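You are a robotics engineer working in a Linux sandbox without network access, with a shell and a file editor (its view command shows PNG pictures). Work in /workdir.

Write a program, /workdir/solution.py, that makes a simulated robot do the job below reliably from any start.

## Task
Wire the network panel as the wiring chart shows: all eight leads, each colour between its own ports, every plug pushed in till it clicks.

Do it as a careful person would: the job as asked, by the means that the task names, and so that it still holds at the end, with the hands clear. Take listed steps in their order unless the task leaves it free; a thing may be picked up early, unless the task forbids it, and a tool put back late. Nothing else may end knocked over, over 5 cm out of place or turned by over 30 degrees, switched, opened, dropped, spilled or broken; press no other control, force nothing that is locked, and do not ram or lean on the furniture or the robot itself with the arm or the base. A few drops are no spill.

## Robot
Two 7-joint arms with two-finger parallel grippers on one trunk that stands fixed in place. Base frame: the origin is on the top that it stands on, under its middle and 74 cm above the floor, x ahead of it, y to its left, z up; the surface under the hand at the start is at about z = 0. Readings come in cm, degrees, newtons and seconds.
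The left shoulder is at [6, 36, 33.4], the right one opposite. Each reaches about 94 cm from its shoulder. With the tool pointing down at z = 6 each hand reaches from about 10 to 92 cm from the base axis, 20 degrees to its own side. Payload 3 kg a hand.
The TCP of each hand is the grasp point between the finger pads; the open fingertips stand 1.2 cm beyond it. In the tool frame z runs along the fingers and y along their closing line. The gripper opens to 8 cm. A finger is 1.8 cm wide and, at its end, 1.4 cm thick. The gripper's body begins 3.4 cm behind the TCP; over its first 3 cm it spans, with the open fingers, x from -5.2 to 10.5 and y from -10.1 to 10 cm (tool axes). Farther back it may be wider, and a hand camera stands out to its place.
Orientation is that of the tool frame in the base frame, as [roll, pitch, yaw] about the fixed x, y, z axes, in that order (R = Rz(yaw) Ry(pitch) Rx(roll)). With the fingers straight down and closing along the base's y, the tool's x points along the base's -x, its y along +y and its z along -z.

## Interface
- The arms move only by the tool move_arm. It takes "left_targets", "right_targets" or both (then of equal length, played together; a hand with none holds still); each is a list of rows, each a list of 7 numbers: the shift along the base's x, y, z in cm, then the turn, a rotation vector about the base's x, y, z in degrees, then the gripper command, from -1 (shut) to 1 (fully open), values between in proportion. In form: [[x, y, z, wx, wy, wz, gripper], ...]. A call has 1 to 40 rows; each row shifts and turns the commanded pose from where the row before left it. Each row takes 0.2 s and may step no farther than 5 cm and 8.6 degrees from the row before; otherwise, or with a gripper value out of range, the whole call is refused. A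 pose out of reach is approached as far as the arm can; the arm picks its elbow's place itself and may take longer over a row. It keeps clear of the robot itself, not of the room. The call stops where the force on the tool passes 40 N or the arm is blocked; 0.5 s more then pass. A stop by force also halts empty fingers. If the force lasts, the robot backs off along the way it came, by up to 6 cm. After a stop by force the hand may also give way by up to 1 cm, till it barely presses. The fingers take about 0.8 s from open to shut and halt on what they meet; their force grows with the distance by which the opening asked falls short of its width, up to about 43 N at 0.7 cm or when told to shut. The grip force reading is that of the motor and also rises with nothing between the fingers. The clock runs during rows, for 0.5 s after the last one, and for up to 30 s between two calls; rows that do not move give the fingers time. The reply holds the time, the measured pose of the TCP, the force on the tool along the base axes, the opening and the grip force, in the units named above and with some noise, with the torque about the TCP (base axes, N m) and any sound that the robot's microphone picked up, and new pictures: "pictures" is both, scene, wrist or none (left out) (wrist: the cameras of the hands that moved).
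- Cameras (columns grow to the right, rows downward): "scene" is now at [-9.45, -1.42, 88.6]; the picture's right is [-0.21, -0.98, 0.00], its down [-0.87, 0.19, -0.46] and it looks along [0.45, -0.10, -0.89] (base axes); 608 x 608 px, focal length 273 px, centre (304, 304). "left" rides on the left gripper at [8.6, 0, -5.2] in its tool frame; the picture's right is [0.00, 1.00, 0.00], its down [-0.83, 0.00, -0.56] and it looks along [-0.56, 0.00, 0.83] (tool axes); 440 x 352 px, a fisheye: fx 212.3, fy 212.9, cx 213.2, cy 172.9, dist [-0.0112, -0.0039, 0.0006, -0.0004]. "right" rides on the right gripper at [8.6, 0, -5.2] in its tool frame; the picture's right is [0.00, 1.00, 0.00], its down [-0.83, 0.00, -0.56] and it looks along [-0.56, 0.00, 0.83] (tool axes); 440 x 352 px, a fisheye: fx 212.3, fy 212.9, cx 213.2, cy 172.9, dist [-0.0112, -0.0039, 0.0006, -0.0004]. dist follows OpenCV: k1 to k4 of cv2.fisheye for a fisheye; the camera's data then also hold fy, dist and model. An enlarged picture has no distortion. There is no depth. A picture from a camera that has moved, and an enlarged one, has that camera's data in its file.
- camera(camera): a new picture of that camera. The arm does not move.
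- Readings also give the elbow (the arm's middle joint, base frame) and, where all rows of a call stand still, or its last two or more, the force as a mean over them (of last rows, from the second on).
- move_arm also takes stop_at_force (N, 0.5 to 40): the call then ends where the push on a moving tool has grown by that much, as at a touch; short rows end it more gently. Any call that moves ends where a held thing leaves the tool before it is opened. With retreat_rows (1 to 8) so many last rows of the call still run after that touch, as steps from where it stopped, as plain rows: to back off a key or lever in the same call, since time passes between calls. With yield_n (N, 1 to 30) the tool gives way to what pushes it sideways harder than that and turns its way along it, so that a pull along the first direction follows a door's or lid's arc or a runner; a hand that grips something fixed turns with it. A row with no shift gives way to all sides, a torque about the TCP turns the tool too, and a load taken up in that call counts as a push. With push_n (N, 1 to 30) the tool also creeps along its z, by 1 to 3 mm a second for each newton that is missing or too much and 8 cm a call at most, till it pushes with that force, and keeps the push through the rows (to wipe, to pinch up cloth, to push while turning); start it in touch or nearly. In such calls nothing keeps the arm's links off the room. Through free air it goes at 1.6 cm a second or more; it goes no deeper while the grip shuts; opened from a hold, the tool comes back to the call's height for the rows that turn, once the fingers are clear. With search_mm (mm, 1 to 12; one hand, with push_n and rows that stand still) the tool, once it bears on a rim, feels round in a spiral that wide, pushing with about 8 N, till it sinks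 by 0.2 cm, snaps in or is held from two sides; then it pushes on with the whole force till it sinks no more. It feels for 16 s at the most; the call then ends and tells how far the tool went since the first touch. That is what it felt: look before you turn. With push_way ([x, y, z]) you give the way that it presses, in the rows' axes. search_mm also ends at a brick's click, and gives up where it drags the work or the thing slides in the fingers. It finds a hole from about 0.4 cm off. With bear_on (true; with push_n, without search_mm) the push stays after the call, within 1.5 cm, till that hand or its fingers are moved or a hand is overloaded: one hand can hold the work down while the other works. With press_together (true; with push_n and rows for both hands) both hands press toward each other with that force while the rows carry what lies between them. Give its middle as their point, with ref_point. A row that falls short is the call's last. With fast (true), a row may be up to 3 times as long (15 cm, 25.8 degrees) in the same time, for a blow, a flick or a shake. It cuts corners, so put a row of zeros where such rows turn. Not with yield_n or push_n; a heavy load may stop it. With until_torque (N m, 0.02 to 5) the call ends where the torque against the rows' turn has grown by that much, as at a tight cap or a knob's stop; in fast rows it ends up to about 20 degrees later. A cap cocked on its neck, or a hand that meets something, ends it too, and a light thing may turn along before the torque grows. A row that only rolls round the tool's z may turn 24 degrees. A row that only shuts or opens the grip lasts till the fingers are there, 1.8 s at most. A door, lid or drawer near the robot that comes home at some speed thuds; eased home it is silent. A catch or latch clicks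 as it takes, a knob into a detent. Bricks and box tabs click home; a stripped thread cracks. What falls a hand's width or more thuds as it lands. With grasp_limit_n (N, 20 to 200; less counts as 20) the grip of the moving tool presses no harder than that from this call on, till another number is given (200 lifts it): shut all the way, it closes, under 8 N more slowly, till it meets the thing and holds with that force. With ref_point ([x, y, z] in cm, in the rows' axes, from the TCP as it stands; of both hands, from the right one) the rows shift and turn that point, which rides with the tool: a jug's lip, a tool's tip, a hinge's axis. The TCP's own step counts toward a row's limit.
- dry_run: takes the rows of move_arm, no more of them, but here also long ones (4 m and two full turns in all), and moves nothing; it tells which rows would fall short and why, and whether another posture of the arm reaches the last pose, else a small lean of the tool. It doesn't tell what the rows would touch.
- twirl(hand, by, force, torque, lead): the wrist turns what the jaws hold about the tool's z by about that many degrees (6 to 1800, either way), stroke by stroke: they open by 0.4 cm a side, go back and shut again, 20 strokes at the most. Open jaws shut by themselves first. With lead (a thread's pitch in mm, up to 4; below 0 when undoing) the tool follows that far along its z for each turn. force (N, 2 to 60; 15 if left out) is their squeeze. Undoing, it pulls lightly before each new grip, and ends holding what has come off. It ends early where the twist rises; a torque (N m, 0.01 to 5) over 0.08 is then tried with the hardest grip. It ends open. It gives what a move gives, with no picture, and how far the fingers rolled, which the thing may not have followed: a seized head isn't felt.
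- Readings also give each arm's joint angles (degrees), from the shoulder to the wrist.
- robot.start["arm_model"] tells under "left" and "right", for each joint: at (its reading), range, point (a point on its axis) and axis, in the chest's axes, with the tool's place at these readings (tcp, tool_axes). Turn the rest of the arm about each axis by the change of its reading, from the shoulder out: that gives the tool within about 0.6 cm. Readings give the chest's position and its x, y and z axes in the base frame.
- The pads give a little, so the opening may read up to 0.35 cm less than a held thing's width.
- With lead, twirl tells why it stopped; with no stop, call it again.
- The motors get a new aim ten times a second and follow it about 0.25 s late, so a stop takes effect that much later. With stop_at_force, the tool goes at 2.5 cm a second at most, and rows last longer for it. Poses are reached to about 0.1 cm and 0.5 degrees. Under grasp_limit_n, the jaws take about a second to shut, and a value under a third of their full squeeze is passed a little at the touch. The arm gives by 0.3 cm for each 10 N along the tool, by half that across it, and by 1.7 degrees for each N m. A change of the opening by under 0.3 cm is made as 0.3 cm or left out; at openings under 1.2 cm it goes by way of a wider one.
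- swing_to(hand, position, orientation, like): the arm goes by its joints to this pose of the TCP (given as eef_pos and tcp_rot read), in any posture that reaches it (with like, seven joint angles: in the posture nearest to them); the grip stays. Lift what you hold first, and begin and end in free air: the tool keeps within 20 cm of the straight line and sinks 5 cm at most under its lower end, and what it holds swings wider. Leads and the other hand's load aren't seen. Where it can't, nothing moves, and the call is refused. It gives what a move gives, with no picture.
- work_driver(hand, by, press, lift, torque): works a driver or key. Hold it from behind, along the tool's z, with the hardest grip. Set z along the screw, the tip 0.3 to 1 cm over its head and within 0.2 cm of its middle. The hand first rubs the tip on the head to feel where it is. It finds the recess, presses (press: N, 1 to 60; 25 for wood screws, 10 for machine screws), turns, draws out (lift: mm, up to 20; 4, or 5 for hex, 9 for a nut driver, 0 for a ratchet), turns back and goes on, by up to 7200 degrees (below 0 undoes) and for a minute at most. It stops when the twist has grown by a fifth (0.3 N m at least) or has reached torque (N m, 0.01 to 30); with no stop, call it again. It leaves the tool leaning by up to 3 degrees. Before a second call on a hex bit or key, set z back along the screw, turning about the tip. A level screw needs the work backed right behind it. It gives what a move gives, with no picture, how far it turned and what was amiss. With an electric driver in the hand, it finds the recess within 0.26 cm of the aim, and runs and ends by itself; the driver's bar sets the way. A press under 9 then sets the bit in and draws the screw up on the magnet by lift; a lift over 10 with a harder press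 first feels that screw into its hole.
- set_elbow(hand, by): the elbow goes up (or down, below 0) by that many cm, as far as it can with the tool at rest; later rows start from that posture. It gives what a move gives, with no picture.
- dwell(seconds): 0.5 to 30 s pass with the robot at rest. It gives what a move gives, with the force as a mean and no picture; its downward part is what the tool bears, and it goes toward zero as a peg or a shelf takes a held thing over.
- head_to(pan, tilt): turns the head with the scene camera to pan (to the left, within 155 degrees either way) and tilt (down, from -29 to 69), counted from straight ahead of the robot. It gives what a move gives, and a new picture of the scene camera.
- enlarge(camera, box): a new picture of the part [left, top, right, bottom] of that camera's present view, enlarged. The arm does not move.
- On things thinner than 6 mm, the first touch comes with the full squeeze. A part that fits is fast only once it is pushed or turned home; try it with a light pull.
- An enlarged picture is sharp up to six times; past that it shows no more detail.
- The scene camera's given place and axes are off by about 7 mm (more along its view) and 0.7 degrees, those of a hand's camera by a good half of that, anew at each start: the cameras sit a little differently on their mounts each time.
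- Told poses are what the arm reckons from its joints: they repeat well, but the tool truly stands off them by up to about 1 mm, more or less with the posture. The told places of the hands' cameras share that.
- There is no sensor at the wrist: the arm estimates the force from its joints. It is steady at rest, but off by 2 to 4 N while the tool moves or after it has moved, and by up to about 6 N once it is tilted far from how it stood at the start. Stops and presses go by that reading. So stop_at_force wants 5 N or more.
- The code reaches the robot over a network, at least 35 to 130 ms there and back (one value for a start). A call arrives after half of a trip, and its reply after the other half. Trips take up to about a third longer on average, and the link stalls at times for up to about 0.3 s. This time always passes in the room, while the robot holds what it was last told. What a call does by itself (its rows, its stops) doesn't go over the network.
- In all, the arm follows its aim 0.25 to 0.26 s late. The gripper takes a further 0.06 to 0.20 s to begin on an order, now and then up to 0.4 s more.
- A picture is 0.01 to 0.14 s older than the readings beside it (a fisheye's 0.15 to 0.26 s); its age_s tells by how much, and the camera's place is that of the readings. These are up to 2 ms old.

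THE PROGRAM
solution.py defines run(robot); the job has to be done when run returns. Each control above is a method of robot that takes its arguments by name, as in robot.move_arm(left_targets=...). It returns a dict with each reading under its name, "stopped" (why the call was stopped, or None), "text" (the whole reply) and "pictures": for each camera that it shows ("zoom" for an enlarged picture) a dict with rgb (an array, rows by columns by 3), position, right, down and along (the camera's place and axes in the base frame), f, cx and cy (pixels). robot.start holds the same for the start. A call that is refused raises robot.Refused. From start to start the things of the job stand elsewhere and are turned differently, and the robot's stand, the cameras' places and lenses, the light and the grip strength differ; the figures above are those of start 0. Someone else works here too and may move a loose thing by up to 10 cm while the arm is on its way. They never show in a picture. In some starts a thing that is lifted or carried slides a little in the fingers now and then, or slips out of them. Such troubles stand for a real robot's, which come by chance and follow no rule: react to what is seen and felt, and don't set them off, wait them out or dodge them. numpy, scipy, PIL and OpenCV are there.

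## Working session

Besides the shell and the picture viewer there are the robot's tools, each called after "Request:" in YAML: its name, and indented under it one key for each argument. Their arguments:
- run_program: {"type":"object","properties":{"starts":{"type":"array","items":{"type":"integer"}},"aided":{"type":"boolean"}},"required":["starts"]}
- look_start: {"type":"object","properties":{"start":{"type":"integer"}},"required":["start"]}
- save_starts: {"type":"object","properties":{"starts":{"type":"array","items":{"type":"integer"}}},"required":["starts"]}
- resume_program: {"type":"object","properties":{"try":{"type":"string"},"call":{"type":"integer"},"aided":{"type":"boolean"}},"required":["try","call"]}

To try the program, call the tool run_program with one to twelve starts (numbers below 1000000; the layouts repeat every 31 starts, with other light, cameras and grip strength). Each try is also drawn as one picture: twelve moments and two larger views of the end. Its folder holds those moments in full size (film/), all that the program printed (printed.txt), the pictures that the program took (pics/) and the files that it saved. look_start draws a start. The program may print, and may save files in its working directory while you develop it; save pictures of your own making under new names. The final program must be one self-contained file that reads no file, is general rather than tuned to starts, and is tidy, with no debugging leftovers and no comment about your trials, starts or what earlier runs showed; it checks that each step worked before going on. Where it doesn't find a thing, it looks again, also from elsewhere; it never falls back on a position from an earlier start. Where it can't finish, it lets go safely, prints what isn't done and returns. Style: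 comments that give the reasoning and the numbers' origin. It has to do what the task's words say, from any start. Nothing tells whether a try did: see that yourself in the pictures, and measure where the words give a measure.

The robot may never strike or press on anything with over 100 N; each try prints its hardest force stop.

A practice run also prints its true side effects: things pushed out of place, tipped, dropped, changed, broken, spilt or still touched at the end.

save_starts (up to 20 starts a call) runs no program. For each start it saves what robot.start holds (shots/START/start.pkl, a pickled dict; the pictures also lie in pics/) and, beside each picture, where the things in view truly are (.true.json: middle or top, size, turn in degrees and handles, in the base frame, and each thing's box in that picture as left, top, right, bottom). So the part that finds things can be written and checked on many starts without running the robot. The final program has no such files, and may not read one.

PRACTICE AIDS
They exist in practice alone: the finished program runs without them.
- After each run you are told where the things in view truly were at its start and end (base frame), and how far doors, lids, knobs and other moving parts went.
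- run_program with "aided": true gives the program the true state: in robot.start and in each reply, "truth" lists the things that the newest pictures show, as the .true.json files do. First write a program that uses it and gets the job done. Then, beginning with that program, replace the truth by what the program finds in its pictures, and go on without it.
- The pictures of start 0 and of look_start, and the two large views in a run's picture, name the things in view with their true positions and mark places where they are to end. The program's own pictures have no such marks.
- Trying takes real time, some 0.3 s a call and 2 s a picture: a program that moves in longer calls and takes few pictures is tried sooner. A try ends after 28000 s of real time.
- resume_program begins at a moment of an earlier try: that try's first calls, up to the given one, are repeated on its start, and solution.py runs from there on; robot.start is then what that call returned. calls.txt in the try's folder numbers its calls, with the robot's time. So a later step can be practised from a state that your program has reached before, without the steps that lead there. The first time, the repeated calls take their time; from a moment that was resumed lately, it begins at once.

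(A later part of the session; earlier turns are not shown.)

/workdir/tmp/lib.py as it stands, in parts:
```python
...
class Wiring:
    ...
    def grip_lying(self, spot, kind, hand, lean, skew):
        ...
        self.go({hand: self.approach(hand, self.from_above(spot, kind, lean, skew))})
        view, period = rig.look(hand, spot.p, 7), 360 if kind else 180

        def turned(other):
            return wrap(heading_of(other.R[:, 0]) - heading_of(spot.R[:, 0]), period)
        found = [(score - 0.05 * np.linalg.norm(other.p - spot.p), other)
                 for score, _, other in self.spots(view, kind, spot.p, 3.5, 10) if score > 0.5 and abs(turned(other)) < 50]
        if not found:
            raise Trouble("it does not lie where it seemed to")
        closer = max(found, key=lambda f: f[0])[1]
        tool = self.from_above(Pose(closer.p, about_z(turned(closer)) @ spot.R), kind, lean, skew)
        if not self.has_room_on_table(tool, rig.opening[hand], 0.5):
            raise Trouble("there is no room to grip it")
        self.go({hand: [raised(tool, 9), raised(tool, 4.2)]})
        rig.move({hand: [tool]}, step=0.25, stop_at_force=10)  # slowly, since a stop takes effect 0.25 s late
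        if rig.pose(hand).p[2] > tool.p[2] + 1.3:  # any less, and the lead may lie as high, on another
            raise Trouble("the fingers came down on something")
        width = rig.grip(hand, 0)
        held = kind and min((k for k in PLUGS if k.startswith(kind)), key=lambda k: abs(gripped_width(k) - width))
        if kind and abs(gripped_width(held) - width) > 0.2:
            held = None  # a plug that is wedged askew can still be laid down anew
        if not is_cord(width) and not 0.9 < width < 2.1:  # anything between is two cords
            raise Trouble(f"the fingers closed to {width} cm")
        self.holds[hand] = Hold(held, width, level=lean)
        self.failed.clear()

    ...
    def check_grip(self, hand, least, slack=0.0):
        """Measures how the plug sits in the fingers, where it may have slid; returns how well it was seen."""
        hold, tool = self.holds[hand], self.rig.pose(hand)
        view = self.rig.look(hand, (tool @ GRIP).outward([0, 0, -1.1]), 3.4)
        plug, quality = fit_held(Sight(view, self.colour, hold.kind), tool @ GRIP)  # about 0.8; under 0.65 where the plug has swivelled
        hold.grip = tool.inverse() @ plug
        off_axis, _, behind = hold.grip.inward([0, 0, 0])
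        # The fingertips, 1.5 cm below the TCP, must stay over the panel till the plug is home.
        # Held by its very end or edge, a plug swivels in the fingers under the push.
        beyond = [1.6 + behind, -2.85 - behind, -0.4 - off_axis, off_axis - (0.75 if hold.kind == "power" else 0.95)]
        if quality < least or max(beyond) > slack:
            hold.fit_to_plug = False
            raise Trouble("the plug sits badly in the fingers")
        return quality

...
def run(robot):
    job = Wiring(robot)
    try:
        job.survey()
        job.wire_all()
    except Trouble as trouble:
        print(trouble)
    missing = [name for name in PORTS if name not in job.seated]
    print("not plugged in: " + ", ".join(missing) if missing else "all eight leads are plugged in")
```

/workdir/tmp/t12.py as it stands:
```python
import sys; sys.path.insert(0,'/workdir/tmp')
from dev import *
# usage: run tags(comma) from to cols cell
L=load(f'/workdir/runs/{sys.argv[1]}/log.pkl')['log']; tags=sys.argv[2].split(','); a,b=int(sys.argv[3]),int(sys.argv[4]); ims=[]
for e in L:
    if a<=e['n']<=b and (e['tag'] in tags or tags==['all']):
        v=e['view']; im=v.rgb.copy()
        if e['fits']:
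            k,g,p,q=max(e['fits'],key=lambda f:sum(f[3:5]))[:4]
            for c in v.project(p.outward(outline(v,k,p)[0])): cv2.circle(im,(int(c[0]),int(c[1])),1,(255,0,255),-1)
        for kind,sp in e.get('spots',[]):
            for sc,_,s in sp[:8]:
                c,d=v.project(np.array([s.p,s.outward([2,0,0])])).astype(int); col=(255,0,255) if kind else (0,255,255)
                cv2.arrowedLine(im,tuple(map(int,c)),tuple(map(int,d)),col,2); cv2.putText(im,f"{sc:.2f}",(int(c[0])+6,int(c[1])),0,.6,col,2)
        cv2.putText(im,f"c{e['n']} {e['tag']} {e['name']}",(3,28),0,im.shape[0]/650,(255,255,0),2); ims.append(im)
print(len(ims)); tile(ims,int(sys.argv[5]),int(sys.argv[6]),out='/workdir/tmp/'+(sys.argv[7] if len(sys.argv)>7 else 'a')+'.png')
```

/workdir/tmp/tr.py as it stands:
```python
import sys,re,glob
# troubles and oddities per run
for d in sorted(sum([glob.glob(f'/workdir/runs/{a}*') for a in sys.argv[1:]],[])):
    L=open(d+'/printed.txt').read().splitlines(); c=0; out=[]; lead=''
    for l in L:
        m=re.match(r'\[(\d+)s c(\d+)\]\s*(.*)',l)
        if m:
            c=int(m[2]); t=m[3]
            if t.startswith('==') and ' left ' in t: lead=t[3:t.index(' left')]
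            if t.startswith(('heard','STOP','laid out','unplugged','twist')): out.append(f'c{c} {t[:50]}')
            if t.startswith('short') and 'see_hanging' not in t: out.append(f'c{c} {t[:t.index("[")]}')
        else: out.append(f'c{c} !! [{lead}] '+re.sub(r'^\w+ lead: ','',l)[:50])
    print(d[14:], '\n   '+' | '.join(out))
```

```bash
cd /workdir; diff -rq src tmp/src_v7; python tmp/tr.py 050 | sed 's/all eight leads are plugged in/OK/; s/the plug sits badly in the fingers/sits/g; s/the fingers closed to/closed/g; s/it does not lie where it seemed to/not-there/g' | cut -c1-700; python tmp/t12.py 050_start188 pick,grip_lying,\<listcomp\> 477 527 4 470
```

```text
050_start186 
   c541 !! [SUPPLY D] OK
050_start188 
   c477 !! [SUPPLY D] not-there | c486 !! [SUPPLY D] not-there | c509 laid out | c509 !! [SUPPLY D] not-there | c581 !! [SUPPLY D] OK
050_start189 
   c251 !! [ROUTER LAN 1] the plug could only be gripped askew | c268 twist 60 > -30 cost 4.8 | c438 !! [SUPPLY C] sits | c629 !! [SUPPLY D] OK
050_start191 
   c329 !! [SUPPLY B] sits | c571 !! [SUPPLY D] OK
050_start193 
   c542 !! [SUPPLY D] OK
050_start196 
   c542 !! [SUPPLY D] OK
050_start198 
   c555 !! [SUPPLY D] OK
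050_start199 
   c51 !! [THERMOSTAT USB] closed 0.0 cm | c70 !! [THERMOSTAT USB] closed 0.0 cm | c89 !! [THERMOSTAT USB] closed 0.0 cm | c108 !! [THERMOSTAT USB] closed 0.0 cm | c119 laid out | c144 !! [THERMOSTAT USB] closed 0.0 cm | c165 !! [THERMOSTAT USB] sits | c262 twist 0 > -30 cost 4.3 | c328 !! [MODEM LAN] the plug could only be gripped askew | c401 laid out | c734 !! [SUPPLY D] OK
050_start200 
   c23 short calibrate right  | c71 !! [THERMOSTAT USB] sits | c93 !! [THERMOSTAT USB] sits | c115 !! [THERMOSTAT USB] sits | c148 heard: pop, thud | c157 !! [THERMOSTAT USB] the plug has come out of THERMOSTAT USB | c163 heard: pop | c163 unplugged | c265 short park left  | c266 short park left  | c295 !! [MODEM LAN] sits | c371 laid out | c656 twist 0 > 60 cost 1.7 | c670 !! [SUPPLY D] closed 0.0 cm | c693 !! [SUPPLY D] closed 0.0 cm | c718 !! [SUPPLY D] sits | c778 !! [SUPPLY D] OK
050_start201 
   c64 twist 0 > 30 cost 3.4 | c506 laid out | c572 !! [SUPPLY D] OK
050_start203 
   c550 !! [SUPPLY D] OK
050_start205 
   c307 !! [SUPPLY B] closed 0.0 cm | c329 !! [SUPPLY B] closed 0.0 cm | c352 !! [SUPPLY B] closed 0.0 cm | c374 !! [SUPPLY B] closed 0.0 cm | c387 laid out | c655 !! [SUPPLY D] OK
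15
```

View /workdir/tmp/a.png

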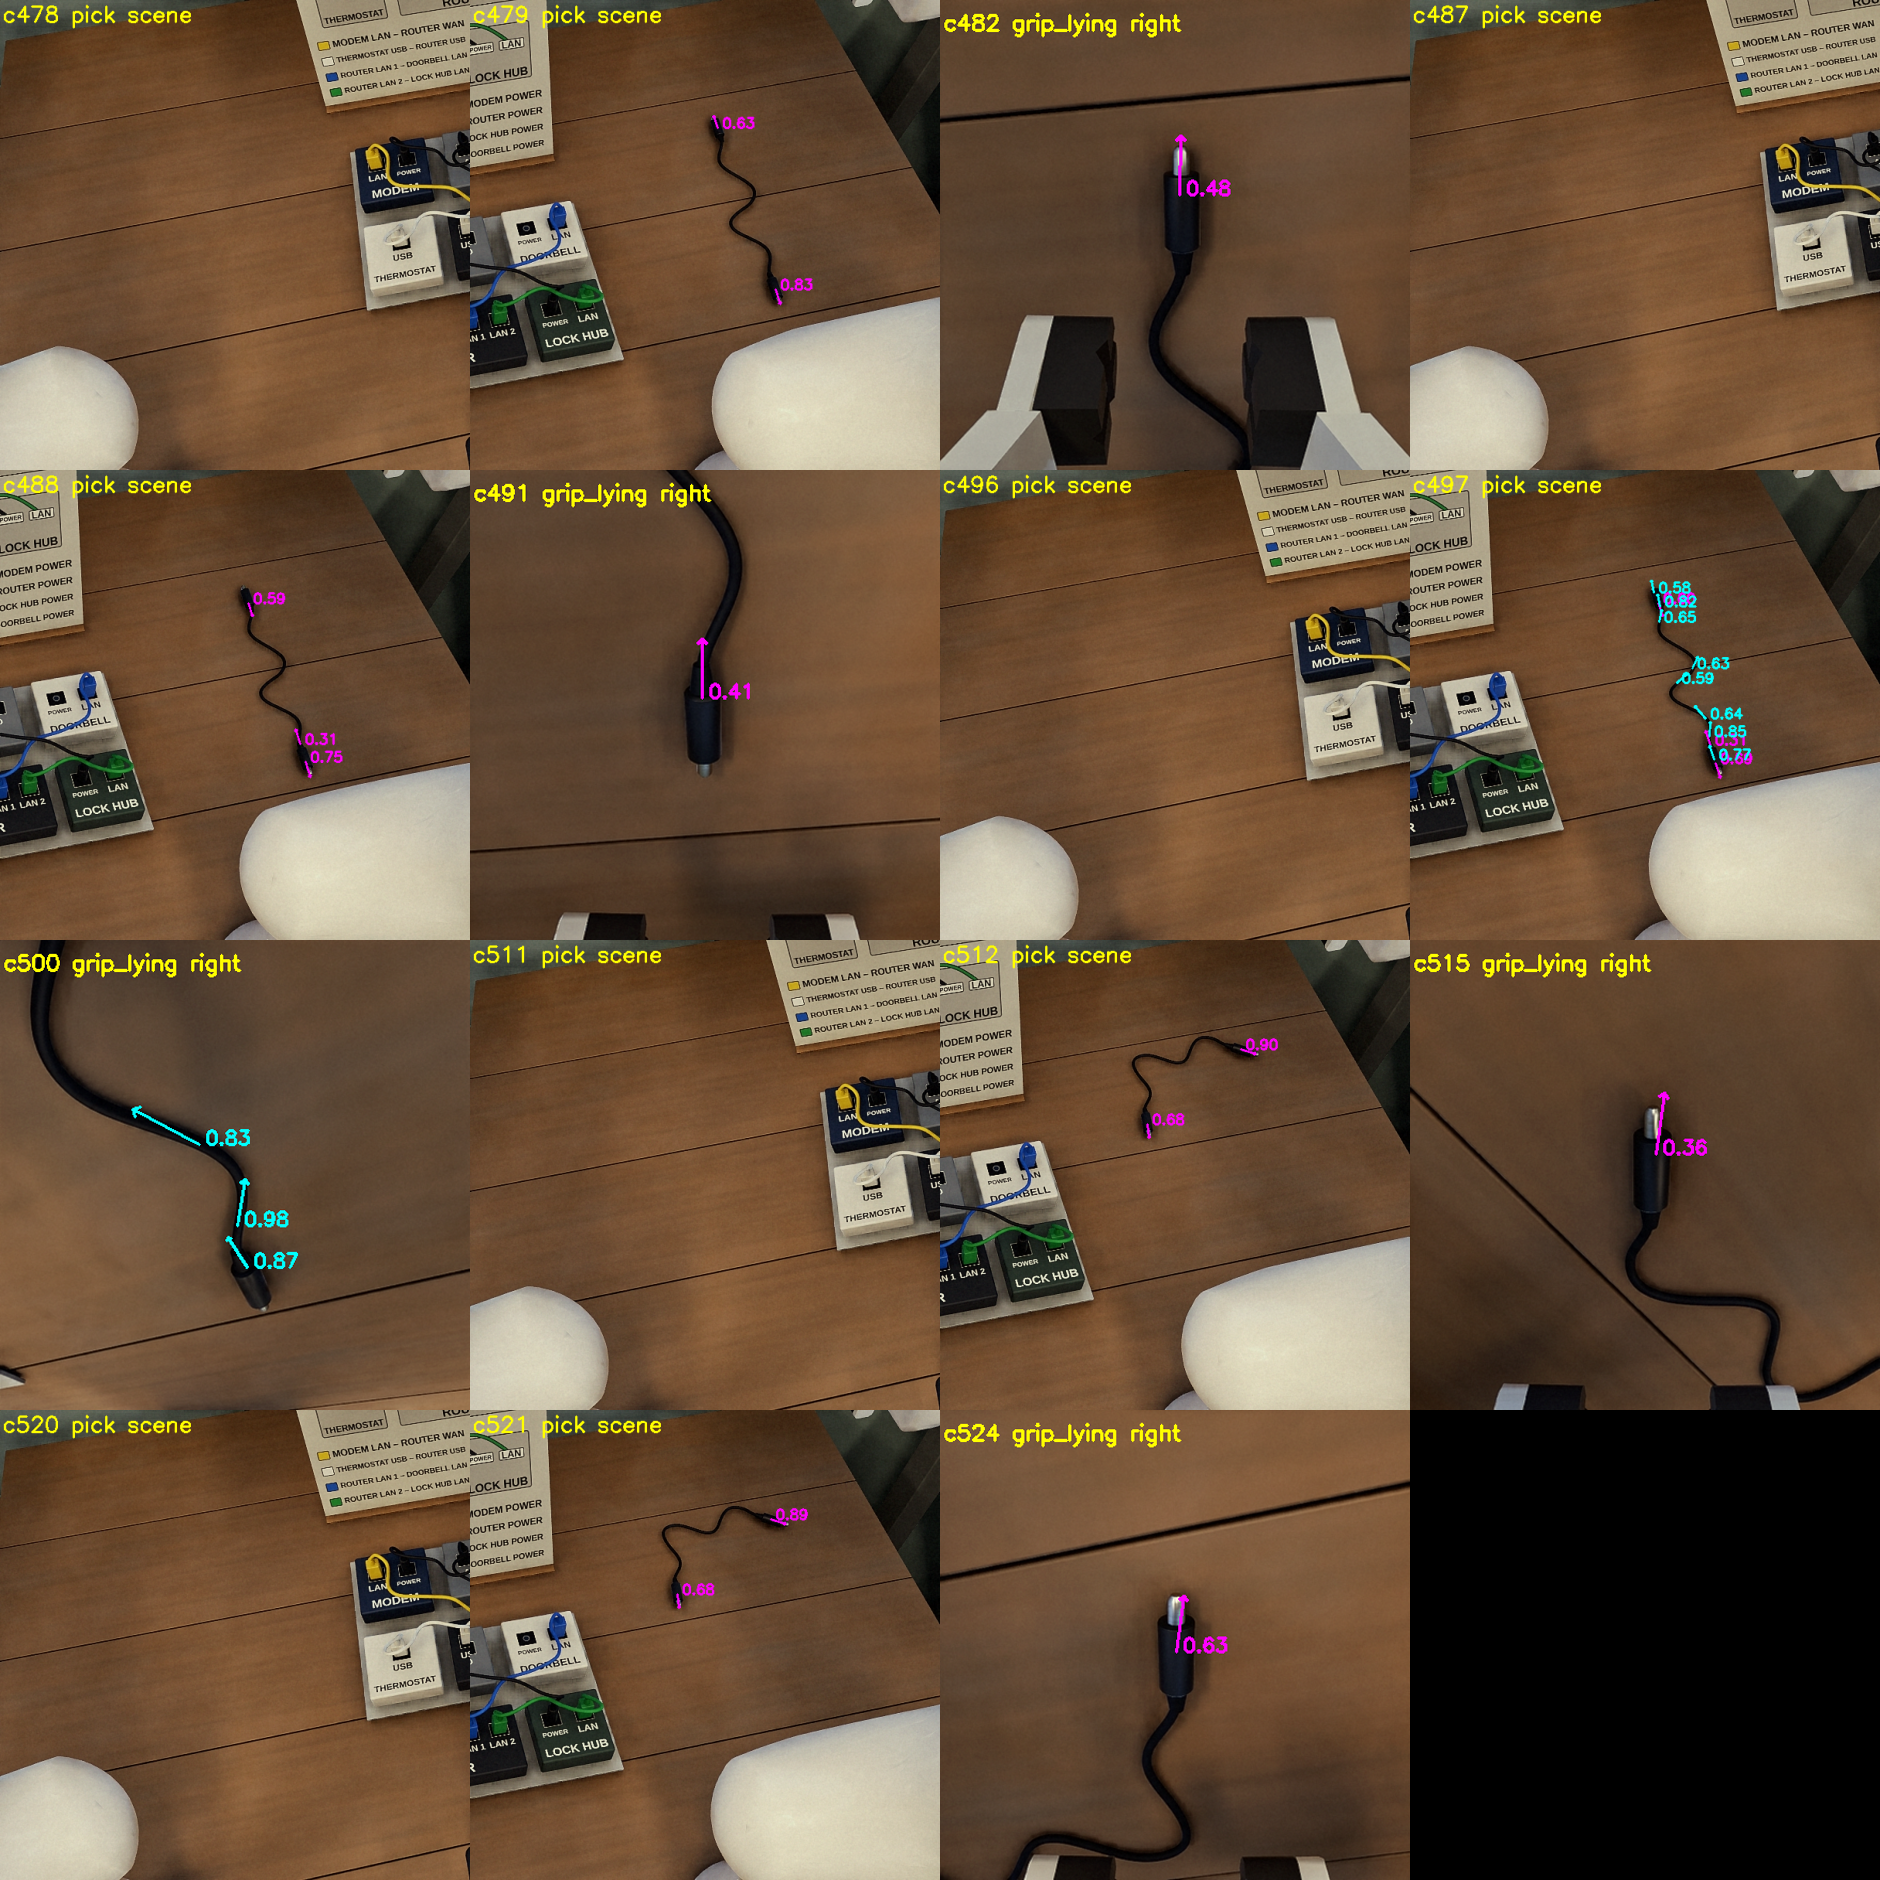

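```bash
cd /workdir && ls src tmp | head -100 && wc -l src/*.py && cat mk
```

```text
src:
a_base.py
b_panel.py
c_plug.py
d_table.py
e_job.py
x0.py
x1.py
x2.py
x3.py
x4.py
x5.py
x6.py
x7.py
x8.py
x9.py

tmp:
a.png
b.png
ba.py
ba0.pkl
base.py
bench.py
c.png
dev.py
e012.pkl
geo.py
hangs.pkl
inhand.pkl
kin.py
lg.py
lib.py
log96.pkl
m.py
m0.png
m1.png
mkres.py
mont.py
panels.npy
pf.py
pl.py
res0.pkl
res1.pkl
res_0.7_0.35_1_0.12.pkl
res_0.8_0.3_0.7_0.1.pkl
res_0.8_0.3_1_0.12.pkl
res_0.8_0.45_1_0.08.pkl
res_0.9_0.4_1_0.1.pkl
res_a.pkl
res_b.pkl
res_c.pkl
res_old.pkl
src_v1
src_v2
src_v3
src_v4
src_v5
src_v6
src_v7
t1.py
t10.py
t11.py
t12.py
t13.py
t14.py
t15.py
t16.py
t17.py
t18.py
t19.py
t2.py
t20.py
t21.py
t22.py
t23.py
t24.py
t25.py
t26.py
t27.py
t28.py
t29.py
t3.py
t30.py
t31.py
t32.py
t33.py
t34.py
t35.py
t36.py
t37.py
t38.py
t39.py
t4.py
t40.py
t41.py
t42.py
t43.py
t44.py
t45.py
   289 src/a_base.py
   144 src/b_panel.py
   244 src/c_plug.py
    79 src/d_table.py
   809 src/e_job.py
    36 src/x0.py
    58 src/x1.py
    85 src/x2.py
    22 src/x3.py
    22 src/x4.py
     2 src/x5.py
     8 src/x6.py
    18 src/x7.py
    15 src/x8.py
   134 src/x9.py
  1965 total
#!/bin/sh
cd /workdir
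if [ "$1" = final ]; then cat src/[a-w]_*.py > solution.py; else cat src/[a-w]_*.py src/x9.py $@ > solution.py; fi
python -m pyflakes solution.py 2>/dev/null; python -c "import ast;ast.parse(open('solution.py').read())"
```

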